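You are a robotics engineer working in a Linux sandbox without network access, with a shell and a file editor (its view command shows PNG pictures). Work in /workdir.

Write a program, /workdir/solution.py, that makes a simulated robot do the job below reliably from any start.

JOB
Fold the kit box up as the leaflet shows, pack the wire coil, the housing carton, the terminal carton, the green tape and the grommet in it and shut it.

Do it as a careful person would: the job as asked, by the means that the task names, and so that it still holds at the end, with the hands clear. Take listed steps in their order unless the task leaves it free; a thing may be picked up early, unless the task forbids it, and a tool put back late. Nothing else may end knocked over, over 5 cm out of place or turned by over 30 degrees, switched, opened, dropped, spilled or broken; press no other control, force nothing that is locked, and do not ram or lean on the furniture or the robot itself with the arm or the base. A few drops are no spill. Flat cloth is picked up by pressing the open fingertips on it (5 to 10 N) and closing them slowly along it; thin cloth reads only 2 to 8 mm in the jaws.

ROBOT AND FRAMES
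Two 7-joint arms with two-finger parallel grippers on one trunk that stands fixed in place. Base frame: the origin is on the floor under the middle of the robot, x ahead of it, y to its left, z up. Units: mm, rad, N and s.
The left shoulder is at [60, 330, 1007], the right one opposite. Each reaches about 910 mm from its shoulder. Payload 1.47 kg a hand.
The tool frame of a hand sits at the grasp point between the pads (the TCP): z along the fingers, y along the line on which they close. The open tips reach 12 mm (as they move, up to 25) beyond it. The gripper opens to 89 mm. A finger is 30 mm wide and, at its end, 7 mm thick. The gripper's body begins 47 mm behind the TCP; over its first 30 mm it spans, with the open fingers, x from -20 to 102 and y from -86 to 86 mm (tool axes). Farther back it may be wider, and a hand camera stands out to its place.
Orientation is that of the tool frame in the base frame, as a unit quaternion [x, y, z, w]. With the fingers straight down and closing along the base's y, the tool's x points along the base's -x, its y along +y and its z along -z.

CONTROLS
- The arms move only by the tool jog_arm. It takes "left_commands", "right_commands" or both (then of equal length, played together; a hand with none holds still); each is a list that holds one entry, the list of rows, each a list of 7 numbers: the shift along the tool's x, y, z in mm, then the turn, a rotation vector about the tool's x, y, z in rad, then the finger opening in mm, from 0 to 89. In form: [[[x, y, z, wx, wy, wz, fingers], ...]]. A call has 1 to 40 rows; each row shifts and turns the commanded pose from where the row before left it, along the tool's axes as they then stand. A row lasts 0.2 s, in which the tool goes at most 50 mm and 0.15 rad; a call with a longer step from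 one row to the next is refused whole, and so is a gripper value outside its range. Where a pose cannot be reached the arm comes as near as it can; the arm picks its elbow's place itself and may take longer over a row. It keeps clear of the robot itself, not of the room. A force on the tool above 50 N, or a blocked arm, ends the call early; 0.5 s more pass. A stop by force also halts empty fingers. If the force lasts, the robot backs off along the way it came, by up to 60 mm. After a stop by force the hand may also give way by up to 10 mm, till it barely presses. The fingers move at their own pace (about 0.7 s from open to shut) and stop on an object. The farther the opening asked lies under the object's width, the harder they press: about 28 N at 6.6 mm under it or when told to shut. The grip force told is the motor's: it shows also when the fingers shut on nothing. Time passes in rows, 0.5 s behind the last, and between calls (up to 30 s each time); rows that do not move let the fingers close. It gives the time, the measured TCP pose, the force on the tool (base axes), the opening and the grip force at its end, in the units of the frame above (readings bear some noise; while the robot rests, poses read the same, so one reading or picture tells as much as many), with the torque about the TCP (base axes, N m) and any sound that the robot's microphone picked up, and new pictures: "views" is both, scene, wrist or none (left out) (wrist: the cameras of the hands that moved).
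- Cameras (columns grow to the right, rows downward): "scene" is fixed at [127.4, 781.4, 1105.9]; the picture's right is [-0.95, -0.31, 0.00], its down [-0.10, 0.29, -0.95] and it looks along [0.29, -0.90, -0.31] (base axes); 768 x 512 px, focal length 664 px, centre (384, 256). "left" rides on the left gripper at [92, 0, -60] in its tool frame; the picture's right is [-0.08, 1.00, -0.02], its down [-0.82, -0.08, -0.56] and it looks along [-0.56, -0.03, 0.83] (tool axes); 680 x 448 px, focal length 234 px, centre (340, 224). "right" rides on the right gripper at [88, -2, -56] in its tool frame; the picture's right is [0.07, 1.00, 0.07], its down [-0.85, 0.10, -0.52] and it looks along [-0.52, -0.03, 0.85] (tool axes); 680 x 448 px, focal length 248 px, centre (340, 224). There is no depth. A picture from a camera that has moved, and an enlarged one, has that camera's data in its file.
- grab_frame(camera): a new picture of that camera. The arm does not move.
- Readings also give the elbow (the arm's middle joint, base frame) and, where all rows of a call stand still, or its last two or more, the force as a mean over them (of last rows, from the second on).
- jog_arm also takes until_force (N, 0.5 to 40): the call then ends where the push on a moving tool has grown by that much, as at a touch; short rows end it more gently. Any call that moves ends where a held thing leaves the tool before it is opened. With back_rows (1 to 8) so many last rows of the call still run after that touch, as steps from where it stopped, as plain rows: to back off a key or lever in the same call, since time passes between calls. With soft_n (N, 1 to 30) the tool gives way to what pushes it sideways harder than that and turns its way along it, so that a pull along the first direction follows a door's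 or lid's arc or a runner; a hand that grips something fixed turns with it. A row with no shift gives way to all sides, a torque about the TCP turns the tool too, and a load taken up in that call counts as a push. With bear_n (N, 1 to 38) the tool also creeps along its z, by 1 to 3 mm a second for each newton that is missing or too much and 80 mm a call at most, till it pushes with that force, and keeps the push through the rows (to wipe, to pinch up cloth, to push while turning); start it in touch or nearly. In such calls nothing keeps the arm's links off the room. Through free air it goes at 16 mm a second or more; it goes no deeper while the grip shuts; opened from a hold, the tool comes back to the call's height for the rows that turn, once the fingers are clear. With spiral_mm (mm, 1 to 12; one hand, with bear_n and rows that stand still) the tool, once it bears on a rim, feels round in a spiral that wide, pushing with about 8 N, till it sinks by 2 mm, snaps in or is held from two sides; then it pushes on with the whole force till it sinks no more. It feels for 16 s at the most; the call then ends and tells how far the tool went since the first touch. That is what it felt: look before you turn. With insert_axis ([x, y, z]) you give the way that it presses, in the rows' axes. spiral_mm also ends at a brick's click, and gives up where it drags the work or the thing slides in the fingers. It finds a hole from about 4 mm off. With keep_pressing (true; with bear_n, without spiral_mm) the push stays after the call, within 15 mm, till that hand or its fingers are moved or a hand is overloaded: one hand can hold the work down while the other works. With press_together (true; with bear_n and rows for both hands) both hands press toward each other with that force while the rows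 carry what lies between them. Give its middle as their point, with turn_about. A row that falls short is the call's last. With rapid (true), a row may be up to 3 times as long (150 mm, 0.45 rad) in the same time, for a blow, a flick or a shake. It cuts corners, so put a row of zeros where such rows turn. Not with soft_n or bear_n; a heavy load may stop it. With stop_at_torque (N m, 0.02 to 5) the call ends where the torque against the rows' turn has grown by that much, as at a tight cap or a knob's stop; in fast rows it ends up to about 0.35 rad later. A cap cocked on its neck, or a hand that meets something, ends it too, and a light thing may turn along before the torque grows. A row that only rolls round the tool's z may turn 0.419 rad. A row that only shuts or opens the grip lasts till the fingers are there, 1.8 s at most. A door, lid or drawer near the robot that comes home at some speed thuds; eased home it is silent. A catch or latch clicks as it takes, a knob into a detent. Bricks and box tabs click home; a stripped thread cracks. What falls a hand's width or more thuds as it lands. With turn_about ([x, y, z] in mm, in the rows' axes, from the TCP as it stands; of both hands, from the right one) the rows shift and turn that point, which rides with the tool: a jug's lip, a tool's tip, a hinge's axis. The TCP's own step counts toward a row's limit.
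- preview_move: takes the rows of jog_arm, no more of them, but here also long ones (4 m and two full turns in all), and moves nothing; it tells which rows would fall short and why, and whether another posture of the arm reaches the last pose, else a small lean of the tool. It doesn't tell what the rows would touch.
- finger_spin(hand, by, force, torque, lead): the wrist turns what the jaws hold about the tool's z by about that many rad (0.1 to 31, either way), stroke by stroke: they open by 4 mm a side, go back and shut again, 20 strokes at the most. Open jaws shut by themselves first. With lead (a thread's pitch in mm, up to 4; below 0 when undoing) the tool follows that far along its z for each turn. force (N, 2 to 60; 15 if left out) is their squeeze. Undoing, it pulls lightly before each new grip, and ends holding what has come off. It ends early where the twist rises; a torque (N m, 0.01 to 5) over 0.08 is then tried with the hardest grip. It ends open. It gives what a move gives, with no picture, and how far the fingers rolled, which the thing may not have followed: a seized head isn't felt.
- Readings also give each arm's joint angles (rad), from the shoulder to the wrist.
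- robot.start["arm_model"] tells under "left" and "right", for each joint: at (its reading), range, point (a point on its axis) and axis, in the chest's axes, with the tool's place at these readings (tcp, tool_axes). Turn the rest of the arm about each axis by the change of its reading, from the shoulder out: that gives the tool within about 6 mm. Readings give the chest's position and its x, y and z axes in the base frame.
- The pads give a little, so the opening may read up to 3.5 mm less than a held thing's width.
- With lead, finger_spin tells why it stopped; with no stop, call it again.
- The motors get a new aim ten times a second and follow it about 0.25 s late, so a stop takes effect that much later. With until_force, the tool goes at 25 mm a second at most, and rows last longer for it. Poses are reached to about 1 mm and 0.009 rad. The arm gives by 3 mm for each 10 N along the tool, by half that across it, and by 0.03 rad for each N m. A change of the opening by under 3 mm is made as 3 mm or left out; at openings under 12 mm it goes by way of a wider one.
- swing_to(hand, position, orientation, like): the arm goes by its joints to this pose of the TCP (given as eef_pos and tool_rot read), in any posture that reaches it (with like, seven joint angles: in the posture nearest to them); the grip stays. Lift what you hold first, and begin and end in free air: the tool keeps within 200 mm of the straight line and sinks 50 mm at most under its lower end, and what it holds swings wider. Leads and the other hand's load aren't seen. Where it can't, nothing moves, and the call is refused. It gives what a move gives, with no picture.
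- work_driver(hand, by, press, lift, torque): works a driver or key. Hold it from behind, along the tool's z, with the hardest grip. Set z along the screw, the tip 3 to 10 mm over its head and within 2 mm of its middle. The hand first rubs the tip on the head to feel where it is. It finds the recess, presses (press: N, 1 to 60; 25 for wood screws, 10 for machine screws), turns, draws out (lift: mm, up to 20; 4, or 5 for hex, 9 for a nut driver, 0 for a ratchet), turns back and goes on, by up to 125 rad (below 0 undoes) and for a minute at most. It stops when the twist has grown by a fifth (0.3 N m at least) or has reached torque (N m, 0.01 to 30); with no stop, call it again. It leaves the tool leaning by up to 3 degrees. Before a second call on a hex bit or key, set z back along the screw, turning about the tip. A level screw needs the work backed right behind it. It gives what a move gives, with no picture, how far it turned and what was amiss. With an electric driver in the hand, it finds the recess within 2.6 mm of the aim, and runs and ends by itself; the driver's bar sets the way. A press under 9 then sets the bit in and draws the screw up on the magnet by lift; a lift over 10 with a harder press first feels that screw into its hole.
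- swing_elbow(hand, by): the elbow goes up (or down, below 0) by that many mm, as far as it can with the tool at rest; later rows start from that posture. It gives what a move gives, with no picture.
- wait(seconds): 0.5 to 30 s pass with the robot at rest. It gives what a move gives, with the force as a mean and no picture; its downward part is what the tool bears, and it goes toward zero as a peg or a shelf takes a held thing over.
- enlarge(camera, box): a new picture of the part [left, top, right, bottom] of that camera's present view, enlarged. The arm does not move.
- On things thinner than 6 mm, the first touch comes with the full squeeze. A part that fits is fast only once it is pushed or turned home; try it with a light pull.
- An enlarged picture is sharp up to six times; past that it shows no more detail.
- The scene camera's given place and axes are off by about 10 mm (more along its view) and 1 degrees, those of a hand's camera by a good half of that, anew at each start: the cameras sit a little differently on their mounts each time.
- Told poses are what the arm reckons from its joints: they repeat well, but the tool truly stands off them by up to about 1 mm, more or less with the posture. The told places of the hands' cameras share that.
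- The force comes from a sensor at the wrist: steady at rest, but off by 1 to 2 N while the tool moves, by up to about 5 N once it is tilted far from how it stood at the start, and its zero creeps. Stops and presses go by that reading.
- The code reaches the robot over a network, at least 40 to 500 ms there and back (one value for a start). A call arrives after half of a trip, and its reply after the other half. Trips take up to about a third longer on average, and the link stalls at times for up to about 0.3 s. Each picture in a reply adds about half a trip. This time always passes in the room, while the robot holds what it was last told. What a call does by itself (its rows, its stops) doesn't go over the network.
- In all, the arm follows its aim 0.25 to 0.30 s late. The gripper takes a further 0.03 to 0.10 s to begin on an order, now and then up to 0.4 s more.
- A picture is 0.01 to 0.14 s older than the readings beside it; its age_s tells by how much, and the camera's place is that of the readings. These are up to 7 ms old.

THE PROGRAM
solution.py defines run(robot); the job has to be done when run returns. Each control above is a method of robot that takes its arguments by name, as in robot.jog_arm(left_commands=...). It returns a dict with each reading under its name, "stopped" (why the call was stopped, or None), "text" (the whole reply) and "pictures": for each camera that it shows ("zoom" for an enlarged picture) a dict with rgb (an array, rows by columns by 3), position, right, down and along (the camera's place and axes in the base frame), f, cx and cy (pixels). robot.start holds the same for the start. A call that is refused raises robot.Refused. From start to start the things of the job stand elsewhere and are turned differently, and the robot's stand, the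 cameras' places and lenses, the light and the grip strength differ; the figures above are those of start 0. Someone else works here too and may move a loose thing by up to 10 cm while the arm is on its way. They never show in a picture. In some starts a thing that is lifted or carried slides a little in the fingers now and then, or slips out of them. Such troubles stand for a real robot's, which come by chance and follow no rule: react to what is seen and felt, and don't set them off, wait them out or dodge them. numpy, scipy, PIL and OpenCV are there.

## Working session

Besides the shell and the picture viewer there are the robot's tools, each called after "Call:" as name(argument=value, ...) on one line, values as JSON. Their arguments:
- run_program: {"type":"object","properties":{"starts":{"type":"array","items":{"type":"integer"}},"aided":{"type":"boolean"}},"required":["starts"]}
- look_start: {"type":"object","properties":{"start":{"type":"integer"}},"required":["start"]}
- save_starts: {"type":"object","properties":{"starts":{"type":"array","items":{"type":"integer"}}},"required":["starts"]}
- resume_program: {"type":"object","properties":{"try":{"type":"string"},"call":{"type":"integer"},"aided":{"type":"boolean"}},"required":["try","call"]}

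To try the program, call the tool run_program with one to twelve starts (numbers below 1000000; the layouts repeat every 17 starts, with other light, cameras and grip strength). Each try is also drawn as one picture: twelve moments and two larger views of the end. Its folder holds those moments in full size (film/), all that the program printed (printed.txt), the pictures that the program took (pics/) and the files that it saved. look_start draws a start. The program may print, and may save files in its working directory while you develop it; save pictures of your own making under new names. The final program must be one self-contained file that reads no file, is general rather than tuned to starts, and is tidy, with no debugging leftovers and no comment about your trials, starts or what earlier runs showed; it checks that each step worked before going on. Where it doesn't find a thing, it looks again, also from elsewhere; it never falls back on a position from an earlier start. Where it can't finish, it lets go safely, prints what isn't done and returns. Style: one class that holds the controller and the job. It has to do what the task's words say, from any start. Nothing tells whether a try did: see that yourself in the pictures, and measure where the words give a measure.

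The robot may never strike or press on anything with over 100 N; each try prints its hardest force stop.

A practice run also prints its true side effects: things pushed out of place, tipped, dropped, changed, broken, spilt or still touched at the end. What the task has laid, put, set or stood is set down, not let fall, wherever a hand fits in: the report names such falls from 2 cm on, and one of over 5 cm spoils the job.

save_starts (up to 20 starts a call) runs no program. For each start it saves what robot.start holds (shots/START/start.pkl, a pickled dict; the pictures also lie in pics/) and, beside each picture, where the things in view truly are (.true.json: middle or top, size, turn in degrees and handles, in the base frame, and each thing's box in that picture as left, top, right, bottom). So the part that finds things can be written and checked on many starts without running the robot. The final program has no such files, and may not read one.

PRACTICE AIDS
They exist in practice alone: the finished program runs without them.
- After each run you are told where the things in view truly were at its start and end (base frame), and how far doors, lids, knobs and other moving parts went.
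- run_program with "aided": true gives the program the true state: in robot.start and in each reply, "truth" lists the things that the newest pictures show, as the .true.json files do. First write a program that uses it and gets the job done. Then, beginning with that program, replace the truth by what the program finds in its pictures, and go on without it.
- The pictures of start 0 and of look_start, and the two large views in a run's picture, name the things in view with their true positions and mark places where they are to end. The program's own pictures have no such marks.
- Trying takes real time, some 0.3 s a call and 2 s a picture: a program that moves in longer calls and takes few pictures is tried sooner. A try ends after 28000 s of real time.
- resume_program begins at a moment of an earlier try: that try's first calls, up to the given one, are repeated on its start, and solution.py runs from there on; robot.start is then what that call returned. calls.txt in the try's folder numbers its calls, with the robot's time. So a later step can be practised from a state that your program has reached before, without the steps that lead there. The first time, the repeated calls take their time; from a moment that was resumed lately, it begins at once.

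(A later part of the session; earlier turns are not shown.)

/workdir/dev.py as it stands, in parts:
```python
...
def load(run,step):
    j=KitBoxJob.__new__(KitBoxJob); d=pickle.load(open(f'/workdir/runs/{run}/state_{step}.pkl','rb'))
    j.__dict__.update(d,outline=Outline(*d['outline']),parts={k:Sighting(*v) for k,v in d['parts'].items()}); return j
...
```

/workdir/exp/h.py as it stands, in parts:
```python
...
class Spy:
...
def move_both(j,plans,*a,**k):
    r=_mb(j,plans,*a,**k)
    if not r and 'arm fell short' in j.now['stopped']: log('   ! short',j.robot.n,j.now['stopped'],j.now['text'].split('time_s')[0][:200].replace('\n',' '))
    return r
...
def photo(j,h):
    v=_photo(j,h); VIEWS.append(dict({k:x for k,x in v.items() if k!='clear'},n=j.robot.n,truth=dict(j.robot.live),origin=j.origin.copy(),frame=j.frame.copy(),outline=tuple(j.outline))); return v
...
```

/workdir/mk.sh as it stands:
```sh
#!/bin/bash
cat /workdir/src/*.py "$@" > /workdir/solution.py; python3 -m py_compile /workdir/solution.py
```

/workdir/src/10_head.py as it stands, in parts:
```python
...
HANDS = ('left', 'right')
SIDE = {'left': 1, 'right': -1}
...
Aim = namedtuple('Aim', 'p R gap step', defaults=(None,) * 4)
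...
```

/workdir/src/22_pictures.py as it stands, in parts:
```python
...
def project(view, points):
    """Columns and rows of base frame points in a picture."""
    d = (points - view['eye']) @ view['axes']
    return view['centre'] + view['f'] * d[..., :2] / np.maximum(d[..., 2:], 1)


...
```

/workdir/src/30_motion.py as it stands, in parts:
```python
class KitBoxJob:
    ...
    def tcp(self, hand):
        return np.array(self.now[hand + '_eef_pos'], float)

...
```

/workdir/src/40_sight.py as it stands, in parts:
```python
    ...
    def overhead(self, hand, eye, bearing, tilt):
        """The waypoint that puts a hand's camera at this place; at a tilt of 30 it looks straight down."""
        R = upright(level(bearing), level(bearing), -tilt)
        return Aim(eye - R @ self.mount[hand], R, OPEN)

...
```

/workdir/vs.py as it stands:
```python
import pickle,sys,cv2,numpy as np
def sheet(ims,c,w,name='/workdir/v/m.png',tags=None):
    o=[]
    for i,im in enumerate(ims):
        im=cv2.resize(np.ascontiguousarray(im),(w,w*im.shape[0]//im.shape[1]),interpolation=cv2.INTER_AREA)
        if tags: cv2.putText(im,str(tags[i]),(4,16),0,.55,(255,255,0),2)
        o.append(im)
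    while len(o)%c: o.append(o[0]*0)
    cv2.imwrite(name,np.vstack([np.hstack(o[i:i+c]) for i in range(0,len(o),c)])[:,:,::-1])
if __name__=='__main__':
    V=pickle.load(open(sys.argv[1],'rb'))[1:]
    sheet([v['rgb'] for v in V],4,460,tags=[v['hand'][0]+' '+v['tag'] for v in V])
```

```bash
cd /workdir; for r in runs/069_*; do echo "== $r"; grep -E "transfer|seek|!.*(thud|left the tool)|take .*None" $r/log.txt | grep -vE "transfer .* True" | cut -c1-150; done; echo; sed -n '/== lay_out/,/== fold_sides/p' runs/069_start58/log.txt | cut -c1-140
```

```text
== runs/069_start53
   ! 87 stopped in row 5 (right hand): the held thing left the tool; the commanded pose is now the measured one None
   ! 131 stopped in row 3 (right hand): the held thing left the tool; the commanded pose is now the measured one None
== runs/069_start58
   ! 87 stopped in row 6 (right hand): the held thing left the tool; the commanded pose is now the measured one None
   ! 104 stopped in row 5 (right hand): the held thing left the tool; the commanded pose is now the measured one None
   ! 131 stopped in row 3 (right hand): the held thing left the tool; the commanded pose is now the measured one None
== runs/069_start61
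   ! 97 stopped in row 3 (left hand): the held thing left the tool; the commanded pose is now the measured one None
   ! 113 stopped in row 4 (left hand): the held thing left the tool; the commanded pose is now the measured one None
   ! 117 stopped in row 3 (right hand): the held thing left the tool; the commanded pose is now the measured one None
   ! 141 stopped in row 3 (right hand): the held thing left the tool; the commanded pose is now the measured one None
238 t596   take housing carton None room14 w49.0 r (-57.4 -518.4 31.6) F(0.3 1.8 0.2) w68.8/0  
240 t599   transfer housing carton False [ -58. -518.] [71. 49.] d0.1 err [-43.8  33.9] z16  r (-57.9 -518.5 99.6) F(0.3 1.8 -0.1) w76.7/0  
== runs/069_start62
   ! 75 stopped in row 4 (right hand): the held thing left the tool; the commanded pose is now the measured one None
   ! 93 stopped in row 5 (right hand): the held thing left the tool; the commanded pose is now the measured one None
   ! 120 stopped in row 4 (right hand): the held thing left the tool; the commanded pose is now the measured one None
== runs/069_start63
   ! 128 stopped in row 3 (right hand): the held thing left the tool; the commanded pose is now the measured one None
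260 t609   take grommet None room4 w38.4 l (293.8 174.9 7.2) F(-0.2 -0.1 -0.2) w26.8/0  
262 t612   transfer grommet False [292. 175.] [38. 38.] d0.3 err [-71.8   4.8] z12  l (293.0 174.4 72.0) F(-0.1 0.1 -0.3) w34.8/0  
== runs/069_start66
   ! 83 stopped in row 5 (right hand): the held thing left the tool; the commanded pose is now the measured one None
   ! 101 stopped in row 5 (right hand): the held thing left the tool; the commanded pose is now the measured one None
   ! 128 stopped in row 3 (right hand): the held thing left the tool; the commanded pose is now the measured one None
208 t482   take housing carton None room13 w44.7 l (39.2 433.7 31.2) F(0.4 -0.1 0.1) w64.8/0 BW 9 
210 t485   transfer housing carton False [ 39. 434.] [65. 45.] d0.4 err [55.   4.2] z15  l (39.1 434.0 98.1) F(0.4 -0.5 0.4) w72.8/0  
== runs/069_start67
   ! 83 stopped in row 4 (right hand): the held thing left the tool; the commanded pose is now the measured one None
   ! 127 stopped in row 3 (right hand): the held thing left the tool; the commanded pose is now the measured one None
208 t482   take housing carton None room12 w49.5 r (101.8 -316.8 5.0) F(-0.3 0.6 0.4) w38.7/0  
210 t484   transfer housing carton False [ 102. -317.] [72. 50.] d0.1 err [ 76.3 -11.3] z15  r (101.5 -315.5 71.3) F(0.1 1.0 0.0) w46.7/0  
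== runs/069_start68
   ! 180 stopped in row 3 (right hand): the held thing left the tool; the commanded pose is now the measured one None
== runs/069_start69
   ! 127 stopped in row 3 (right hand): the held thing left the tool; the commanded pose is now the measured one None
259 t569   take grommet None room14 w41.2 l (159.3 442.0 1.0) F(0.2 0.1 -0.1) w29.6/0  
261 t572   transfer grommet False [159. 442.] [42. 41.] d0.1 err [-58.8  21.3] z12  l (159.9 441.7 66.3) F(-0.1 -0.1 -0.5) w37.4/0  
== runs/069_start70
   ! 87 stopped in row 5 (right hand): the held thing left the tool; the commanded pose is now the measured one None
   ! 132 stopped in row 3 (right hand): the held thing left the tool; the commanded pose is now the measured one None
== runs/069_start71
   ! 101 stopped in row 3 (left hand): the held thing left the tool; the commanded pose is now the measured one None
   ! 116 stopped in row 3 (left hand): the held thing left the tool; the commanded pose is now the measured one None
   ! 120 stopped in row 3 (right hand): the held thing left the tool; the commanded pose is now the measured one None
   ! 144 stopped in row 3 (right hand): the held thing left the tool; the commanded pose is now the measured one None
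== runs/069_start72
   ! 88 stopped in row 5 (right hand): the held thing left the tool; the commanded pose is now the measured one None
   ! 132 stopped in row 3 (right hand): the held thing left the tool; the commanded pose is now the measured one None

58 t137 == lay_out  
61 t141   fit_outline  0.92  
64 t152     press l (29.5 44.7 10.9) F(1.4 0.2 29.2) w52.7/10  
65 t154     catch_edge r (-140.4 29.3 7.9) F(0.7 -0.3 0.0) w50.0/0  
66 t156     catch_edge r (-140.9 29.2 3.4) F(0.3 -0.1 0.5) w50.0/0  
67 t158     catch_edge r (-160.4 28.4 -0.1) F(-13.1 -0.4 3.1) w50.0/0  
68 t164     fold_side r (-74.4 -27.4 27.7) F(0.3 -0.4 0.1) w0.0/20  box 2.2 0.5 0.2
70 t167     release l (40.2 44.3 26.8) F(0.3 0.5 -1.2) w53.3/0  
   ! short 70 the left arm fell short by 26 mm 
74 t177   fit_outline  0.93  box 0.6 0.4 0.1
77 t188     press l (32.1 45.6 10.8) F(1.5 1.0 29.7) w53.6/9  
78 t189     catch_edge r (-140.4 29.0 8.5) F(0.2 0.0 0.5) w49.7/0  
79 t191     catch_edge r (-140.7 28.8 3.3) F(0.3 -0.2 0.9) w49.7/0  
80 t194     catch_edge r (-157.0 29.2 1.1) F(-7.9 0.2 2.0) w50.0/1  box 1.9 0.1 0.1
81 t195     catch_edge r (-156.1 30.1 0.9) F(-12.4 -0.8 4.1) w50.0/0  
82 t200     fold_side r (-73.6 -25.0 29.5) F(-6.1 0.2 7.1) w0.0/18 lbe -5 lfe -5 LS 138 box 3.9 0.4 0.3
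84 t204     fold_side r (-68.8 -25.0 23.8) F(-8.0 -0.1 13.4) w0.0/18 lbe -29 lfe -29 LS 148 
85 t205     fold_side r (-68.4 -25.0 23.3) F(-7.0 0.2 11.1) w0.0/18 lbe -35 lfe -35 
86 t214   wait  -5.10 0.50 9.34 r (-68.1 -25.1 23.1) F(-4.6 0.5 9.0) w0.0/18 lbe -39 lfe -39 LS 149 
   ! 87 stopped in row 6 (right hand): the held thing left the tool; the commanded pose is now the measured one None
87 t216     fold_side r (-109.5 -2.1 42.2) F(0.8 -0.3 0.3) w0.0/18 lbe -19 lfe -19 LS 89 
88 t218     release l (42.9 45.4 24.7) F(0.0 0.6 -1.4) w54.0/0  
   ! short 88 the left arm fell short by 27 mm 
92 t227   fit_outline  0.93  box 0.8 0.3 0.0
95 t238     press l (-37.0 45.8 11.3) F(-2.4 -0.7 29.4) w52.0/7 LS 82 
96 t240     catch_edge r (141.1 28.8 9.5) F(0.5 -0.0 0.1) w50.0/0  
97 t243     catch_edge r (140.4 28.4 3.5) F(0.5 -0.0 0.4) w50.0/0  
98 t245     catch_edge r (159.4 29.6 0.5) F(13.8 0.6 4.8) w50.4/1  
99 t251     fold_side r (77.9 -24.8 30.4) F(6.5 2.7 4.9) w0.0/18 rbe -3 rfe -3 RS 136 
101 t254     fold_side r (73.7 -24.9 25.3) F(8.4 1.3 13.6) w0.0/18 rbe -25 rfe -25 RS 146 
102 t255     fold_side r (73.0 -25.0 24.3) F(7.1 2.1 10.1) w0.0/18 rbe -30 rfe -30 
103 t264   wait  6.87 1.97 10.06 r (72.9 -25.1 24.2) F(6.8 2.0 10.0) w0.0/18  box -0.3 -0.0 -0.4
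   ! 104 stopped in row 5 (right hand): the held thing left the tool; the commanded pose is now the measured one None
104 t266     fold_side r (105.9 -14.0 42.4) F(1.4 -0.5 0.6) w0.0/19 rbe -15 rfe -15 RS 93 
105 t268     fold_side r (127.8 -2.2 42.6) F(0.2 -0.4 0.3) w0.0/19 RS 88 
105 t268 == fold_sides  
```

```bash
cd /workdir && sed -n '/== survey/,/== lay_out/p' runs/069_start68/log.txt | cut -c1-170; sed -n '/== pack/,$p' runs/069_start71/log.txt | cut -c1-140
```

```text
31 t70 == survey  
31 t70   work_pose  [ 412.  -157.6  745.1] -0 -> [422.  -37.6 745.1] -8 strain 7  
34 t75   inspect housing carton [-65. 466.] [68. 55.] d1.0 err [ 3.8 -2.7] z14   
39 t85   take housing carton [ 0.  0. 28.] room8 w55.0 l (-64.0 465.3 4.9) F(-0.5 -0.5 0.4) w46.1/9  
43 t94   set_down  True dz0.3 l (99.9 548.1 5.0) F(-0.1 -0.1 0.2) w46.1/8  
45 t97   transfer housing carton True [100. 548.] [68. 55.] d1.0 err [1. 0.] z14  l (99.4 548.2 71.2) F(0.0 -0.2 -0.2) w54.4/0  
48 t102   inspect green tape [ 36. 450.] [53. 53.] d0.2 err [-0.5  0.6] z9   
51 t108   take green tape [ 0.   0.  25.4] room14 w52.5 l (36.2 449.7 3.3) F(-0.4 -0.5 0.3) w51.1/18  
55 t117   set_down  True dz0.7 l (200.4 529.5 3.4) F(0.0 0.0 0.4) w51.1/18  
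57 t120   transfer green tape True [200. 529.] [53. 53.] d0.2 err [ 0. -1.] z9  l (199.9 530.1 69.5) F(-0.6 0.1 -0.1) w59.2/0  
61 t127   fit_outline  0.98  
64 t132   inspect wire coil [  71. -261.] [87. 83.] d0.5 err [0.2 0.3] z7   
68 t140   take wire coil [ 6.2 31.9 26.9] room8 w18.3 r (77.2 -228.7 3.5) F(0.3 -0.3 0.2) w14.8/18  
72 t148   set_down  True dz1.0 r (130.8 -234.4 3.2) F(0.3 -0.4 0.7) w14.8/18  
74 t151   transfer wire coil True [ 125. -266.] [87. 83.] d0.5 err [-1. -2.] z7  r (130.5 -234.1 68.7) F(0.2 -0.3 0.0) w40.9/0  
77 t156   fit_outline  0.97  
   ! short 83 the left arm fell short by 13 mm 
83 t172   drag   box 8.0 -20.2 3.5
87 t179   fit_outline  0.98  box 0.6 0.2 0.0
   ! short 93 the left arm fell short by 9 mm 
93 t194   drag   box 3.3 -6.0 1.4
97 t201   fit_outline  0.97  box 0.5 0.5 0.0
   ! short 103 the right arm fell short by 7 mm 
103 t215   drag   box 2.4 -4.1 1.0
107 t223   fit_outline  0.97  box 0.3 0.6 -0.0
111 t230   inspect housing carton [ 36. 441.] [68. 47.] d0.1 err [ 0.3 -0.1] z14   
115 t242   take housing carton [ 0.   0.  29.2] room6 w47.0 l (35.8 441.2 5.5) F(-0.6 -0.5 0.8) w45.5/20  
119 t249   set_down  True dz0.0 l (32.5 435.9 5.8) F(-0.8 -0.6 0.4) w45.5/20  
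121 t252   transfer housing carton True [ 32. 435.] [68. 47.] d0.1 err [ 0.1 -1. ] z14  l (32.3 435.9 71.5) F(-0.4 -0.5 0.2) w53.6/0  
121 t252 == lay_out  
282 t634 == pack  
286 t642   fit_outline  0.95  box 0.7 -1.6 0.1
288 t648     press r (-2.4 -100.7 51.7) F(-0.7 -0.8 15.0) w0.0/16  
290 t659     tuck_flap l (-1.3 104.7 119.0) F(0.3 0.7 -0.9) w0.0/13 BW 87 lid 7 
291 t668   wait  0.65 0.48 -0.44 l (-0.8 105.0 119.5) F(0.7 0.4 -0.5) w0.0/16  
292 t670     tuck_flap l (-1.4 47.1 161.7) F(0.0 0.8 0.3) w0.0/16 lid 26 
293 t674     tuck_flap l (-1.2 -11.9 104.5) F(1.0 -0.2 0.7) w0.0/16 lid 67 
294 t677     press r (-2.0 -101.1 52.2) F(-1.5 -2.2 18.7) w0.0/15 flap 88 
295 t679     tuck_flap l (-1.3 -20.2 80.9) F(0.8 1.1 1.0) w0.0/13 lid 81 flap 101 
296 t680     release r (10.6 -98.3 78.9) F(-0.3 0.2 -0.7) w2.8/0 lid 83 flap 94 box 1.1 -0.7 0.8
   ! short 296 the right arm fell short by 15 mm 
297 t682     tuck_flap r (10.3 -158.2 79.3) F(-0.3 0.2 -0.8) w2.8/0  
    stop: stopped in row 2 (left hand): the force 
298 t684     shut_lid l (-0.7 -23.2 60.2) F(0.6 0.5 1.0) w0.0/16 lid 92 flap 88 
299 t684     shut_lid l (-0.8 -23.2 64.2) F(0.3 -0.5 -0.6) w0.0/14  
302 t696   wait  0.45 -0.17 -0.46 l (-0.6 -23.2 64.2) F(0.7 -0.1 -0.5) w0.0/13  
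303 t698     shut_lid l (-0.7 -0.6 121.9) F(0.5 -0.2 -0.8) w0.0/13 BW 90 lbe 90 rbe 90 
304 t703   wait  0.62 -0.04 -0.63 l (-0.8 -0.4 122.8) F(0.7 -0.0 -0.4) w0.0/13  
305 t706     shut_lid l (-0.8 -21.3 74.6) F(0.4 0.0 -0.5) w0.0/13  
306 t708   wait  0.41 -0.07 -0.53 l (-0.6 -21.0 74.8) F(0.4 0.0 -0.5) w0.0/14  
307 t710     shut_lid l (-0.5 -19.8 265.3) F(0.3 -0.4 -0.6) w0.0/13  
307 t710 == shut  
310 t715 == let_go  
311 t736   wait  0.16 0.20 0.62 l (8.9 348.9 307.4) F(0.1 0.3 0.8) w88.8/0  
```

```bash
cd /workdir && sed -n '/== fold_lid/,/== pack/p' runs/069_start62/log.txt | sed -n 7,20p | cut -c1-150; cat dev.py | head -40; ls runs/069_start62 runs/069_start62/pics | head -30
```

```text
193 t507   fit_outline  0.95  
196 t511   inspect housing carton [ -17. -322.] [74. 51.] d0.5 err [1.  0.2] z12   
200 t520   take housing carton [ 0.   0.  28.6] room11 w51.3 r (-16.2 -323.1 6.5) F(-0.1 0.1 -0.1) w50.4/16  
204 t532   set_down  True dz1.7 r (43.8 47.1 10.3) F(0.3 0.2 0.2) w50.4/16 BW 8 
206 t535   transfer housing carton True [44. 47.] [74. 51.] d0.5 err [0.6 1.8] z15  r (43.1 46.2 77.1) F(0.2 0.0 -0.1) w58.4/0  
209 t539   inspect housing carton [43. 46.] [75. 52.] d0.7 err [-0.7  0.6] z15   
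209 t539   fit_outline  0.94  
212 t544   inspect terminal carton [  81. -300.] [59. 41.] d0.2 err [0.2 0.6] z11   
216 t553   take terminal carton [ 0.   0.  29.7] room7 w40.9 r (80.9 -299.6 5.9) F(0.1 0.0 0.3) w38.4/15  
220 t563   set_down  True dz0.3 r (-45.5 -48.4 9.0) F(0.0 -0.2 0.3) w38.4/15  
222 t566   transfer terminal carton True [-45. -48.] [59. 41.] d0.2 err [1.3 0.4] z14  r (-46.2 -48.1 74.5) F(-0.2 0.1 0.1) w46.4/0  
225 t570   inspect terminal carton [-46. -48.] [60. 42.] d0.2 err [0.1 0.9] z14   
225 t570   fit_outline  0.99  
230 t580   inspect green tape [-17. 441.] [60. 60.] d0.6 err [0.3 0.6] z8   
import pickle,glob,re,sys,time
exec(''.join(open(f).read() for f in sorted(glob.glob('/workdir/src/*.py'))))
from vs import sheet
np.set_printoptions(precision=2, suppress=True, linewidth=200)
def surveys(pat='runs/04[89]_start*/survey.pkl'):
    for f in sorted(glob.glob('/workdir/'+pat),key=lambda f:int(re.findall(r'start(\d+)',f)[0])):
        yield int(re.findall(r'start(\d+)',f)[0]),pickle.load(open(f,'rb'))
LOC={'kit box':(0,0),'kit box lid':(0,239.5),'kit box back wall':(0,122.5),'kit box lid flap':(0,351.5),'kit box left side':(-117,0),'kit box right side':(117,0),'kit box front wall':(0,-122.5),'kit box inner wall':(0,-179.5),'kit box left front ear':(-117.5,-122.5),'kit box left back ear':(-117.5,121.5),'kit box left lid wing':(-107,243),'kit box right lid wing':(107,243)}
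def truepose(T):
    A=np.array([LOC[k] for k in LOC if k in T],float); C=np.array([T[k]['centre'][:2] for k in LOC if k in T])
    a=A-A.mean(0); c=C-C.mean(0); yaw=np.degrees(np.arctan2((a[:,0]*c[:,1]-a[:,1]*c[:,0]).sum(),(a*c).sum()))
    B=turn(Z,yaw); o=C.mean(0)-B[:2,:2]@A.mean(0)
    return np.array([*o,T['kit box']['foot_top_z'][0]]),yaw
def job():
    j=KitBoxJob.__new__(KitBoxJob); j.flat=np.ones(len(OUTLINE),bool); j.bare=j.card_tint=None; j.parts={}; j.packed=[]
    j.shoulder=lambda h:np.array([60,330.*SIDE[h],1007]); return j
def load(run,step):
    j=KitBoxJob.__new__(KitBoxJob); d=pickle.load(open(f'/workdir/runs/{run}/state_{step}.pkl','rb'))
    j.__dict__.update(d,outline=Outline(*d['outline']),parts={k:Sighting(*v) for k,v in d['parts'].items()}); return j
def views(run):
    return [dict(v,clear=unhidden(v)) for v in pickle.load(open(f'/workdir/runs/{run}/views.pkl','rb'))]
PAL={'table':(0,70,60),'card':(120,80,40),'red':(255,0,0),'white':(255,255,255),'yellow':(255,255,0),'green':(0,255,0),'black':(80,80,255)}
def paint(v):
    im=np.zeros_like(v['rgb'])
    for k,c in PAL.items(): im[v['colours'][k]]=c
    return im
runs/069_start62:
calls.txt
film
film.png
log.txt
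pics
printed.txt
solution.py
state_fold_back.pkl
state_fold_front.pkl
state_fold_lid.pkl
state_fold_sides.pkl
state_lay_out.pkl
state_let_go.pkl
state_pack.pkl
state_shut.pkl
state_survey.pkl
views.pkl

runs/069_start62/pics:
000_left.json
000_left.png
000_right.json
000_right.png
000_scene.json
000_scene.png
005_left.json
005_left.png
007_right.json
007_right.png
```

```bash
cd /workdir && ls runs/*/pics/*zoom*.png 2>/dev/null | awk -F/ '{print $2}' | sort | uniq -c | head -20; ls v | grep -i leaf; ls runs | head -12; python3 - <<'E'
import json,glob
for f in sorted(glob.glob('shots/*/pics/*scene.true.json')+glob.glob('shots/*/*scene.true.json'))[:40]:
    d=json.load(open(f)); d=d if isinstance(d,list) else d.get('things',d)
    for t in d:
        if 'leaflet' in t['name']: print(f.split('/')[1],t.get('centre'),t.get('yaw'),t.get('box'),end=' | ')
E
```

```text
     11 002_start5
     16 003_start12
      8 004_start12
      2 035_start6
      3 042_start6
002_start5
003_start12
004_start12
005_start7
006_start7
007_start7
008_start7
009_start7
010_start7
011_start7
012_start7
013_start7
```

```bash
cd /workdir && cat > exp/leaf.py <<'E'
def run(robot):
    S=Spy(robot); j=KitBoxJob(S)
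    j.move_both({hand: [Aim(np.maximum(j.tcp(hand), [0, -np.inf, 1060]))] for hand in HANDS})
    j.move_both({h:[j.overhead(h,np.array([560,250*SIDE[h],1150]),0,0)] for h in HANDS})
    j.move_both({h:[j.overhead(h,np.array([520,200*SIDE[h],1050]),0,50)] for h in HANDS})
    W={h:j.photo(h) for h in HANDS}
    t=S.T.get('box leaflet')
    if not t: print('none',list(S.T)); return
    c=np.array(t['centre']); h=min(HANDS,key=lambda h:np.linalg.norm(W[h]['eye']-c))
    px=project(W[h],c+np.array([[0,y,z] for y in (-125,125) for z in (-140,140)]))
    lo,hi=px.min(0).clip(0),np.minimum(px.max(0),[680,448])
    r=S.enlarge(camera=h,box=[int(lo[0]),int(lo[1]),int(hi[0]),int(hi[1])]); cv2.imwrite('leaf.png',r['pictures']['zoom']['rgb'][...,::-1])
E
./mk.sh exp/h.py exp/leaf.py
```

```text
(no output)
```

Call:
run_program(starts=[13,53,61,62,66,71], aided=true)

```text
start 13: the program ran to its end; ended at 13 s after 7 calls; force stops 0; side effects: none; picture: runs/070_start13/film.png
truly, at the start (base frame, mm): kit box middle [619.0, 151.0, 746.0], turned 174.0 degrees; wire coil middle [726.0, -273.0, 753.0]; kit box inside top [619.0, 150.0, 747.0], turned 174.0 degrees; housing carton middle [430.0, 286.0, 759.0], turned -70.0 degrees; terminal carton middle [598.0, 488.0, 757.0], turned -14.0 degrees; green tape middle [662.0, -431.0, 753.0], turned 104.0 degrees; grommet middle [540.0, -267.0, 758.0], turned -113.0 degrees; kit box right lid wing middle [487.0, -79.0, 746.0], turned to 0.0 degrees (shut 90.0, open 0.0); kit box lid flap middle [582.0, -198.0, 746.0], turned to 0.0 degrees (shut 90.0, open 0.0); kit box right side middle [503.0, 164.0, 746.0], turned to 0.0 degrees (shut 90.0, open 0.0); kit box lid middle [594.0, -87.0, 746.0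], turned to 0.0 degrees (shut 90.0, open 0.0); kit box right back ear middle [490.0, 43.0, 746.0], turned to 0.0 degrees (shut 90.0, open 0.0); kit box right front ear middle [516.0, 286.0, 746.0], turned to -0.0 degrees (shut 90.0, open 0.0); kit box back wall middle [607.0, 30.0, 746.0], turned to -0.0 degrees (shut 90.0, open 0.0); kit box left lid wing middle [700.0, -101.0, 746.0], turned to 0.0 degrees (shut 90.0, open 0.0); kit box front wall middle [632.0, 273.0, 746.0], turned to -0.0 degrees (shut 90.0, open 0.0)
truly, at the end (base frame, mm): kit box middle [619.0, 151.0, 746.0], turned 174.0 degrees; wire coil middle [726.0, -273.0, 753.0]; kit box inside top [619.0, 150.0, 747.0], turned 174.0 degrees; housing carton middle [430.0, 286.0, 759.0], turned -70.0 degrees; terminal carton middle [598.0, 488.0, 757.0], turned -14.0 degrees; green tape middle [662.0, -431.0, 753.0], turned 104.0 degrees; grommet middle [540.0, -267.0, 758.0], turned -113.0 degrees; kit box right side middle [503.0, 164.0, 746.0], turned to 0.0 degrees (shut 90.0, open 0.0); kit box lid flap middle [582.0, -198.0, 746.0], turned to 0.0 degrees (shut 90.0, open 0.0); kit box right front ear middle [516.0, 286.0, 746.0], turned to -0.0 degrees (shut 90.0, open 0.0); kit box right lid wing middle [487.0, -79.0, 746.0], turned to 0.0 degrees (shut 90.0, open 0.0); kit box lid middle [594.0, -87.0, 746.0], turned to 0.0 degrees (shut 90.0, open 0.0); kit box front wall middle [632.0, 273.0, 746.0], turned to -0.0 degrees (shut 90.0, open 0.0); kit box right back ear middle [490.0, 43.0, 746.0], turned to 0.0 degrees (shut 90.0, open 0.0); kit box wall top middle [635.0, 302.0, 746.0], turned to -0.0 degrees (shut 90.0, open 0.0); kit box inner wall middle [638.0, 330.0, 746.0], turned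 to 0.0 degrees (shut 90.0, open 0.0)
truly, parts that move: kit box right lid wing turns from 90 (shut) to 0 (open) degrees: 0 at the start, 0 to 0 on the way, 0 at the end; kit box lid flap turns from 90 (shut) to 0 (open) degrees: 0 at the start, 0 to 0 on the way, 0 at the end; kit box right side turns from 90 (shut) to 0 (open) degrees: 0 at the start, 0 to 0 on the way, 0 at the end; kit box lid turns from 90 (shut) to 0 (open) degrees: 0 at the start, 0 to 0 on the way, 0 at the end; kit box right back ear turns from 90 (shut) to 0 (open) degrees: 0 at the start, 0 to 0 on the way, 0 at the end; kit box right front ear turns from 90 (shut) to 0 (open) degrees: -0 at the start, -0 to -0 on the way, -0 at the end; kit box back wall turns from 90 (shut) to 0 (open) degrees: -0 at the start, -0 to -0 on the way, -0 at the end; kit box left lid wing turns from 90 (shut) to 0 (open) degrees: 0 at the start, 0 to 0 on the way, 0 at the end
none ['kit box', 'wire coil', 'kit box inside', 'housing carton', 'terminal carton', 'green tape', 'grommet', 'kit box right lid wing', 'kit box lid flap', 'kit box right side', 'kit box lid', 'kit box right back ear', 'kit box right front ear', 'kit box back wall', 'kit box left lid wing', 'kit box front wall', 'kit box wall top', 'kit box inner wall']

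start 53: the program ran to its end; ended at 12 s after 7 calls; force stops 0; side effects: none; picture: runs/070_start53/film.png
truly, at the start (base frame, mm): kit box middle [533.0, -202.0, 735.0], turned -17.0 degrees; wire coil middle [719.0, -567.0, 742.0]; kit box inside top [533.0, -201.0, 737.0], turned -17.0 degrees; housing carton middle [651.0, 191.0, 749.0], turned 66.0 degrees; terminal carton middle [534.0, -542.0, 747.0], turned 20.0 degrees; green tape middle [436.0, -467.0, 743.0], turned 23.0 degrees; grommet middle [432.0, 13.0, 748.0], turned -151.0 degrees; kit box left back ear middle [456.0, -52.0, 735.0], turned to 0.0 degrees (shut 90.0, open 0.0); kit box left lid wing middle [500.0, 61.0, 735.0], turned to 0.0 degrees (shut 90.0, open 0.0); kit box back wall middle [568.0, -85.0, 735.0], turned to -0.0 degrees (shut 90.0, open 0.0); kit box left side middle [420.0, -168.0, 735.0], turned to 0.0 degrees (shut 90.0, open 0.0); kit box lid middle [602.0, 27.0, 735.0], turned to 0.0 degrees (shut 90.0, open 0.0); kit box inner wall middle [481.0, -374.0, 735.0], turned to 0.0 degrees (shut 90.0, open 0.0); kit box right back ear middle [680.0, -119.0, 735.0], turned to 0.0 degrees (shut 90.0, open 0.0); kit box wall top middle [489.0, -347.0, 735.0], turned to -0.0 degrees (shut 90.0, open 0.0); kit box right lid wing middle [705.0, -1.0, 735.0], turned to 0.0 degrees (shut 90.0, open 0.0)
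truly, at the end (base frame, mm): kit box middle [533.0, -202.0, 735.0], turned -17.0 degrees; wire coil middle [719.0, -567.0, 742.0]; kit box inside top [533.0, -201.0, 737.0], turned -17.0 degrees; housing carton middle [651.0, 191.0, 749.0], turned 66.0 degrees; terminal carton middle [534.0, -542.0, 747.0], turned 20.0 degrees; green tape middle [436.0, -467.0, 743.0], turned 23.0 degrees; grommet middle [432.0, 13.0, 748.0], turned -151.0 degrees; kit box left side middle [420.0, -168.0, 735.0], turned to 0.0 degrees (shut 90.0, open 0.0); kit box front wall middle [497.0, -319.0, 735.0], turned to -0.0 degrees (shut 90.0, open 0.0); kit box left lid wing middle [500.0, 61.0, 735.0], turned to 0.0 degrees (shut 90.0, open 0.0); kit box back wall middle [568.0, -85.0, 735.0], turned to -0.0 degrees (shut 90.0, open 0.0); kit box lid flap middle [634.0, 135.0, 735.0], turned to 0.0 degrees (shut 90.0, open 0.0); kit box right side middle [645.0, -236.0, 735.0], turned to 0.0 degrees (shut 90.0, open 0.0); kit box wall top middle [489.0, -347.0, 735.0], turned to -0.0 degrees (shut 90.0, open 0.0); kit box left front ear middle [385.0, -286.0, 735.0], turned to -0.0 degrees (shut 90.0, open 0.0); kit box left back ear middle [456.0, -52.0, 735.0], turned to 0.0 degrees (shut 90.0, open 0.0)
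truly, parts that move: kit box left back ear turns from 90 (shut) to 0 (open) degrees: 0 at the start, 0 to 0 on the way, 0 at the end; kit box left lid wing turns from 90 (shut) to 0 (open) degrees: 0 at the start, 0 to 0 on the way, 0 at the end; kit box back wall turns from 90 (shut) to 0 (open) degrees: -0 at the start, -0 to -0 on the way, -0 at the end; kit box left side turns from 90 (shut) to 0 (open) degrees: 0 at the start, 0 to 0 on the way, 0 at the end; kit box lid turns from 90 (shut) to 0 (open) degrees: 0 at the start, 0 to 0 on the way, 0 at the end; kit box inner wall turns from 90 (shut) to 0 (open) degrees: 0 at the start, 0 to 0 on the way, 0 at the end; kit box right back ear turns from 90 (shut) to 0 (open) degrees: 0 at the start, 0 to 0 on the way, 0 at the end; kit box wall top turns from 90 (shut) to 0 (open) degrees: -0 at the start, -0 to -0 on the way, -0 at the end
none ['kit box', 'wire coil', 'kit box inside', 'housing carton', 'terminal carton', 'green tape', 'grommet', 'kit box left back ear', 'kit box left lid wing', 'kit box back wall', 'kit box left side', 'kit box lid', 'kit box inner wall', 'kit box right back ear', 'kit box wall top', 'kit box right lid wing', 'kit box front wall', 'kit box left front ear', 'kit box right front ear', 'kit box right side', 'kit box lid flap']

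start 61: the program ran to its end; ended at 12 s after 7 calls; force stops 0; side effects: none; picture: runs/070_start61/film.png
truly, at the start (base frame, mm): kit box middle [640.0, -122.0, 733.0], turned 0.0 degrees; wire coil middle [808.0, -368.0, 740.0]; kit box inside top [640.0, -121.0, 735.0], turned 0.0 degrees; housing carton middle [557.0, -382.0, 748.0], turned 53.0 degrees; terminal carton middle [754.0, 329.0, 745.0], turned 173.0 degrees; green tape middle [532.0, 347.0, 741.0], turned 8.0 degrees; grommet middle [662.0, -473.0, 746.0], turned -11.0 degrees; kit box left lid wing middle [532.0, 120.0, 733.0], turned to 0.0 degrees (shut 90.0, open 0.0); kit box left back ear middle [522.0, -1.0, 733.0], turned to 0.0 degrees (shut 90.0, open 0.0); kit box lid middle [639.0, 117.0, 733.0], turned to 0.0 degrees (shut 90.0, open 0.0); kit box back wall middle [639.0, 0.0, 733.0], turned to -0.0 degrees (shut 90.0, open 0.0); kit box left side middle [523.0, -123.0, 733.0], turned to 0.0 degrees (shut 90.0, open 0.0); kit box lid flap middle [638.0, 229.0, 733.0], turned to 0.0 degrees (shut 90.0, open 0.0); kit box right lid wing middle [746.0, 121.0, 733.0], turned to 0.0 degrees (shut 90.0, open 0.0); kit box right back ear middle [756.0, 0.0, 733.0], turned to 0.0 degrees (shut 90.0, open 0.0)
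truly, at the end (base frame, mm): kit box middle [640.0, -122.0, 733.0], turned 0.0 degrees; wire coil middle [808.0, -368.0, 740.0]; kit box inside top [640.0, -121.0, 735.0], turned 0.0 degrees; housing carton middle [557.0, -382.0, 748.0], turned 53.0 degrees; terminal carton middle [754.0, 329.0, 745.0], turned 173.0 degrees; green tape middle [532.0, 347.0, 741.0], turned 8.0 degrees; grommet middle [662.0, -473.0, 746.0], turned -11.0 degrees; kit box left front ear middle [524.0, -246.0, 733.0], turned to -0.0 degrees (shut 90.0, open 0.0); kit box left lid wing middle [532.0, 120.0, 733.0], turned to 0.0 degrees (shut 90.0, open 0.0); kit box left side middle [523.0, -123.0, 733.0], turned to 0.0 degrees (shut 90.0, open 0.0); kit box lid flap middle [638.0, 229.0, 733.0], turned to 0.0 degrees (shut 90.0, open 0.0); kit box front wall middle [641.0, -245.0, 733.0], turned to -0.0 degrees (shut 90.0, open 0.0); kit box wall top middle [641.0, -274.0, 733.0], turned to -0.0 degrees (shut 90.0, open 0.0); kit box lid middle [639.0, 117.0, 733.0], turned to 0.0 degrees (shut 90.0, open 0.0); kit box inner wall middle [641.0, -302.0, 733.0], turned to 0.0 degrees (shut 90.0, open 0.0); kit box left back ear middle [522.0, -1.0, 733.0], turned to 0.0 degrees (shut 90.0, open 0.0)
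truly, parts that move: kit box left lid wing turns from 90 (shut) to 0 (open) degrees: 0 at the start, 0 to 0 on the way, 0 at the end; kit box left back ear turns from 90 (shut) to 0 (open) degrees: 0 at the start, 0 to 0 on the way, 0 at the end; kit box lid turns from 90 (shut) to 0 (open) degrees: 0 at the start, 0 to 0 on the way, 0 at the end; kit box back wall turns from 90 (shut) to 0 (open) degrees: -0 at the start, -0 to -0 on the way, -0 at the end; kit box left side turns from 90 (shut) to 0 (open) degrees: 0 at the start, 0 to 0 on the way, 0 at the end; kit box lid flap turns from 90 (shut) to 0 (open) degrees: 0 at the start, 0 to 0 on the way, 0 at the end; kit box right lid wing turns from 90 (shut) to 0 (open) degrees: 0 at the start, 0 to 0 on the way, 0 at the end; kit box right back ear turns from 90 (shut) to 0 (open) degrees: 0 at the start, 0 to 0 on the way, 0 at the end
none ['kit box', 'wire coil', 'kit box inside', 'housing carton', 'terminal carton', 'green tape', 'grommet', 'kit box left lid wing', 'kit box left back ear', 'kit box lid', 'kit box back wall', 'kit box left side', 'kit box lid flap', 'kit box right lid wing', 'kit box right back ear', 'kit box left front ear', 'kit box front wall', 'kit box wall top', 'kit box inner wall']

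start 62: the program ran to its end; ended at 13 s after 7 calls; force stops 0; side effects: none; picture: runs/070_start62/film.png
truly, at the start (base frame, mm): kit box middle [457.0, -83.0, 739.0], turned -10.0 degrees; wire coil middle [693.0, -482.0, 745.0]; kit box inside top [458.0, -81.0, 740.0], turned -10.0 degrees; housing carton middle [404.0, -389.0, 751.0], turned -161.0 degrees; terminal carton middle [503.0, -369.0, 750.0], turned 25.0 degrees; green tape middle [423.0, 374.0, 747.0], turned -114.0 degrees; grommet middle [379.0, 298.0, 750.0], turned -173.0 degrees; kit box inner wall middle [425.0, -260.0, 739.0], turned to 0.0 degrees (shut 90.0, open 0.0); kit box wall top middle [430.0, -232.0, 739.0], turned to -0.0 degrees (shut 90.0, open 0.0); spray bottle middle [399.0, -587.0, 872.0], turned -38.0 degrees; kit box front wall middle [435.0, -203.0, 739.0], turned to -0.0 degrees (shut 90.0, open 0.0); kit box left back ear middle [364.0, 58.0, 739.0], turned to 0.0 degrees (shut 90.0, open 0.0); kit box left lid wing middle [396.0, 175.0, 739.0], turned to 0.0 degrees (shut 90.0, open 0.0); kit box right front ear middle [551.0, -225.0, 739.0], turned to -0.0 degrees (shut 90.0, open 0.0); kit box left front ear middle [320.0, -183.0, 739.0], turned to -0.0 degrees (shut 90.0, open 0.0); kit box back wall middle [479.0, 37.0, 739.0], turned to -0.0 degrees (shut 90.0, open 0.0)
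truly, at the end (base frame, mm): kit box middle [457.0, -83.0, 739.0], turned -10.0 degrees; wire coil middle [693.0, -482.0, 745.0]; kit box inside top [458.0, -81.0, 740.0], turned -10.0 degrees; housing carton middle [404.0, -389.0, 751.0], turned -161.0 degrees; terminal carton middle [503.0, -369.0, 750.0], turned 25.0 degrees; green tape middle [423.0, 374.0, 747.0], turned -114.0 degrees; grommet middle [379.0, 298.0, 750.0], turned -173.0 degrees; kit box lid middle [500.0, 152.0, 739.0], turned to 0.0 degrees (shut 90.0, open 0.0); kit box right front ear middle [551.0, -225.0, 739.0], turned to -0.0 degrees (shut 90.0, open 0.0); kit box lid flap middle [521.0, 263.0, 739.0], turned to 0.0 degrees (shut 90.0, open 0.0); kit box front wall middle [435.0, -203.0, 739.0], turned to -0.0 degrees (shut 90.0, open 0.0); kit box wall top middle [430.0, -232.0, 739.0], turned to -0.0 degrees (shut 90.0, open 0.0); kit box inner wall middle [425.0, -260.0, 739.0], turned to 0.0 degrees (shut 90.0, open 0.0); kit box left lid wing middle [396.0, 175.0, 739.0], turned to 0.0 degrees (shut 90.0, open 0.0); kit box right lid wing middle [606.0, 136.0, 739.0], turned to 0.0 degrees (shut 90.0, open 0.0); kit box right side middle [573.0, -104.0, 739.0], turned to 0.0 degrees (shut 90.0, open 0.0)
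truly, parts that move: kit box inner wall turns from 90 (shut) to 0 (open) degrees: 0 at the start, 0 to 0 on the way, 0 at the end; kit box wall top turns from 90 (shut) to 0 (open) degrees: -0 at the start, -0 to -0 on the way, -0 at the end; kit box front wall turns from 90 (shut) to 0 (open) degrees: -0 at the start, -0 to -0 on the way, -0 at the end; kit box left back ear turns from 90 (shut) to 0 (open) degrees: 0 at the start, 0 to 0 on the way, 0 at the end; kit box left lid wing turns from 90 (shut) to 0 (open) degrees: 0 at the start, 0 to 0 on the way, 0 at the end; kit box right front ear turns from 90 (shut) to 0 (open) degrees: -0 at the start, -0 to -0 on the way, -0 at the end; kit box left front ear turns from 90 (shut) to 0 (open) degrees: -0 at the start, -0 to -0 on the way, -0 at the end; kit box back wall turns from 90 (shut) to 0 (open) degrees: -0 at the start, -0 to -0 on the way, -0 at the end
none ['kit box', 'wire coil', 'kit box inside', 'housing carton', 'terminal carton', 'green tape', 'grommet', 'kit box inner wall', 'kit box wall top', 'spray bottle', 'kit box front wall', 'kit box left back ear', 'kit box left lid wing', 'kit box right front ear', 'kit box left front ear', 'kit box back wall', 'kit box lid', 'kit box lid flap', 'kit box right side', 'kit box right lid wing']

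start 66: the program ran to its end; ended at 11 s after 7 calls; force stops 0; side effects: none; picture: runs/070_start66/film.png
truly, at the start (base frame, mm): kit box middle [511.0, -156.0, 747.0], turned -6.0 degrees; wire coil middle [481.0, -417.0, 754.0]; kit box inside top [511.0, -154.0, 748.0], turned -6.0 degrees; housing carton middle [499.0, 319.0, 761.0], turned -54.0 degrees; terminal carton middle [474.0, -532.0, 759.0], turned 135.0 degrees; green tape middle [725.0, -414.0, 755.0], turned 110.0 degrees; grommet middle [379.0, 48.0, 759.0], turned -92.0 degrees; kit box left lid wing middle [430.0, 97.0, 747.0], turned to 0.0 degrees (shut 90.0, open 0.0); kit box lid middle [536.0, 82.0, 747.0], turned to 0.0 degrees (shut 90.0, open 0.0); kit box left back ear middle [408.0, -22.0, 747.0], turned to 0.0 degrees (shut 90.0, open 0.0); kit box back wall middle [524.0, -34.0, 747.0], turned to -0.0 degrees (shut 90.0, open 0.0); kit box lid flap middle [548.0, 194.0, 747.0], turned to 0.0 degrees (shut 90.0, open 0.0); kit box right lid wing middle [643.0, 74.0, 747.0], turned to 0.0 degrees (shut 90.0, open 0.0); kit box inner wall middle [492.0, -334.0, 747.0], turned to 0.0 degrees (shut 90.0, open 0.0); kit box right back ear middle [640.0, -47.0, 747.0], turned to 0.0 degrees (shut 90.0, open 0.0); kit box left side middle [395.0, -143.0, 747.0], turned to 0.0 degrees (shut 90.0, open 0.0)
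truly, at the end (base frame, mm): kit box middle [511.0, -156.0, 747.0], turned -6.0 degrees; wire coil middle [481.0, -417.0, 754.0]; kit box inside top [511.0, -154.0, 748.0], turned -6.0 degrees; housing carton middle [499.0, 319.0, 761.0], turned -54.0 degrees; terminal carton middle [474.0, -532.0, 759.0], turned 135.0 degrees; green tape middle [725.0, -414.0, 755.0], turned 110.0 degrees; grommet middle [379.0, 48.0, 759.0], turned -92.0 degrees; kit box lid flap middle [548.0, 194.0, 747.0], turned to 0.0 degrees (shut 90.0, open 0.0); kit box front wall middle [498.0, -277.0, 747.0], turned to -0.0 degrees (shut 90.0, open 0.0); kit box wall top middle [495.0, -306.0, 747.0], turned to -0.0 degrees (shut 90.0, open 0.0); kit box left side middle [395.0, -143.0, 747.0], turned to 0.0 degrees (shut 90.0, open 0.0); kit box right side middle [628.0, -168.0, 747.0], turned to 0.0 degrees (shut 90.0, open 0.0); kit box lid middle [536.0, 82.0, 747.0], turned to 0.0 degrees (shut 90.0, open 0.0); kit box left lid wing middle [430.0, 97.0, 747.0], turned to 0.0 degrees (shut 90.0, open 0.0); kit box inner wall middle [492.0, -334.0, 747.0], turned to 0.0 degrees (shut 90.0, open 0.0); kit box left front ear middle [382.0, -265.0, 747.0], turned to -0.0 degrees (shut 90.0, open 0.0)
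truly, parts that move: kit box left lid wing turns from 90 (shut) to 0 (open) degrees: 0 at the start, 0 to 0 on the way, 0 at the end; kit box lid turns from 90 (shut) to 0 (open) degrees: 0 at the start, 0 to 0 on the way, 0 at the end; kit box left back ear turns from 90 (shut) to 0 (open) degrees: 0 at the start, 0 to 0 on the way, 0 at the end; kit box back wall turns from 90 (shut) to 0 (open) degrees: -0 at the start, -0 to -0 on the way, -0 at the end; kit box lid flap turns from 90 (shut) to 0 (open) degrees: 0 at the start, 0 to 0 on the way, 0 at the end; kit box right lid wing turns from 90 (shut) to 0 (open) degrees: 0 at the start, 0 to 0 on the way, 0 at the end; kit box inner wall turns from 90 (shut) to 0 (open) degrees: 0 at the start, 0 to 0 on the way, 0 at the end; kit box right back ear turns from 90 (shut) to 0 (open) degrees: 0 at the start, 0 to 0 on the way, 0 at the end
none ['kit box', 'wire coil', 'kit box inside', 'housing carton', 'terminal carton', 'green tape', 'grommet', 'kit box left lid wing', 'kit box lid', 'kit box left back ear', 'kit box back wall', 'kit box lid flap', 'kit box right lid wing', 'kit box inner wall', 'kit box right back ear', 'kit box left side', 'kit box wall top', 'kit box front wall', 'kit box left front ear', 'kit box right front ear', 'kit box right side']

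start 71: the program ran to its end; ended at 12 s after 7 calls; force stops 0; side effects: none; picture: runs/070_start71/film.png
truly, at the start (base frame, mm): kit box middle [632.0, -16.0, 739.0], turned 14.0 degrees; wire coil middle [782.0, -339.0, 746.0]; kit box inside top [632.0, -14.0, 741.0], turned 14.0 degrees; housing carton middle [647.0, 395.0, 754.0], turned -138.0 degrees; terminal carton middle [592.0, -336.0, 751.0], turned -95.0 degrees; green tape middle [503.0, -273.0, 747.0], turned -140.0 degrees; grommet middle [424.0, 349.0, 750.0], turned 51.0 degrees; kit box left back ear middle [489.0, 75.0, 739.0], turned to 0.0 degrees (shut 90.0, open 0.0); kit box left lid wing middle [470.0, 194.0, 739.0], turned to 0.0 degrees (shut 90.0, open 0.0); kit box back wall middle [603.0, 103.0, 739.0], turned to -0.0 degrees (shut 90.0, open 0.0); kit box lid middle [575.0, 217.0, 739.0], turned to 0.0 degrees (shut 90.0, open 0.0); kit box left side middle [518.0, -44.0, 739.0], turned to 0.0 degrees (shut 90.0, open 0.0); kit box left front ear middle [548.0, -163.0, 739.0], turned to -0.0 degrees (shut 90.0, open 0.0); kit box lid flap middle [548.0, 326.0, 739.0], turned to 0.0 degrees (shut 90.0, open 0.0); kit box right lid wing middle [678.0, 246.0, 739.0], turned to 0.0 degrees (shut 90.0, open 0.0); kit box right back ear middle [717.0, 130.0, 739.0], turned to 0.0 degrees (shut 90.0, open 0.0)
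truly, at the end (base frame, mm): kit box middle [632.0, -16.0, 739.0], turned 14.0 degrees; wire coil middle [782.0, -339.0, 746.0]; kit box inside top [632.0, -14.0, 741.0], turned 14.0 degrees; housing carton middle [647.0, 395.0, 754.0], turned -138.0 degrees; terminal carton middle [592.0, -336.0, 751.0], turned -95.0 degrees; green tape middle [503.0, -273.0, 747.0], turned -140.0 degrees; grommet middle [424.0, 349.0, 750.0], turned 51.0 degrees; kit box left lid wing middle [470.0, 194.0, 739.0], turned to 0.0 degrees (shut 90.0, open 0.0); kit box lid middle [575.0, 217.0, 739.0], turned to 0.0 degrees (shut 90.0, open 0.0); kit box left front ear middle [548.0, -163.0, 739.0], turned to -0.0 degrees (shut 90.0, open 0.0); kit box left back ear middle [489.0, 75.0, 739.0], turned to 0.0 degrees (shut 90.0, open 0.0); kit box lid flap middle [548.0, 326.0, 739.0], turned to 0.0 degrees (shut 90.0, open 0.0); kit box back wall middle [603.0, 103.0, 739.0], turned to -0.0 degrees (shut 90.0, open 0.0); kit box left side middle [518.0, -44.0, 739.0], turned to 0.0 degrees (shut 90.0, open 0.0); kit box wall top middle [668.0, -163.0, 739.0], turned to -0.0 degrees (shut 90.0, open 0.0); kit box inner wall middle [675.0, -190.0, 739.0], turned to 0.0 degrees (shut 90.0, open 0.0)
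truly, parts that move: kit box left back ear turns from 90 (shut) to 0 (open) degrees: 0 at the start, 0 to 0 on the way, 0 at the end; kit box left lid wing turns from 90 (shut) to 0 (open) degrees: 0 at the start, 0 to 0 on the way, 0 at the end; kit box back wall turns from 90 (shut) to 0 (open) degrees: -0 at the start, -0 to -0 on the way, -0 at the end; kit box lid turns from 90 (shut) to 0 (open) degrees: 0 at the start, 0 to 0 on the way, 0 at the end; kit box left side turns from 90 (shut) to 0 (open) degrees: 0 at the start, 0 to 0 on the way, 0 at the end; kit box left front ear turns from 90 (shut) to 0 (open) degrees: -0 at the start, -0 to -0 on the way, -0 at the end; kit box lid flap turns from 90 (shut) to 0 (open) degrees: 0 at the start, 0 to 0 on the way, 0 at the end; kit box right lid wing turns from 90 (shut) to 0 (open) degrees: 0 at the start, 0 to 0 on the way, 0 at the end
none ['kit box', 'wire coil', 'kit box inside', 'housing carton', 'terminal carton', 'green tape', 'grommet', 'kit box left back ear', 'kit box left lid wing', 'kit box back wall', 'kit box lid', 'kit box left side', 'kit box left front ear', 'kit box lid flap', 'kit box right lid wing', 'kit box right back ear', 'kit box front wall', 'kit box wall top', 'kit box inner wall']
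```

```bash
cd /workdir && python3 - <<'E'
import cv2,glob,numpy as np
T=[]
for r in sorted(glob.glob('runs/070_*')):
    best=None
    for f in sorted(glob.glob(r+'/pics/00[1-9]*.png')):
        im=cv2.imread(f); hsv=cv2.cvtColor(im,cv2.COLOR_BGR2HSV)
        g=cv2.cvtColor(im,cv2.COLOR_BGR2GRAY).astype(np.float32)
        e=np.abs(cv2.Laplacian(cv2.GaussianBlur(g,(0,0),1),cv2.CV_32F)).clip(0,6)*(cv2.blur(g,(15,15))>130); e[300:]=0
        s=cv2.blur(e,(90,110),borderType=cv2.BORDER_CONSTANT); _,m,_,(x,y)=cv2.minMaxLoc(s)
        if not best or m>best[0]: best=m,cv2.getRectSubPix(im,(220,240),(x,y))
    T.append(cv2.resize(best[1],None,fx=2,fy=2,interpolation=cv2.INTER_CUBIC))
cv2.imwrite('v/m.png',np.vstack([np.hstack(T[:3]),np.hstack(T[3:])]))
E
```

```text
(no output)
```

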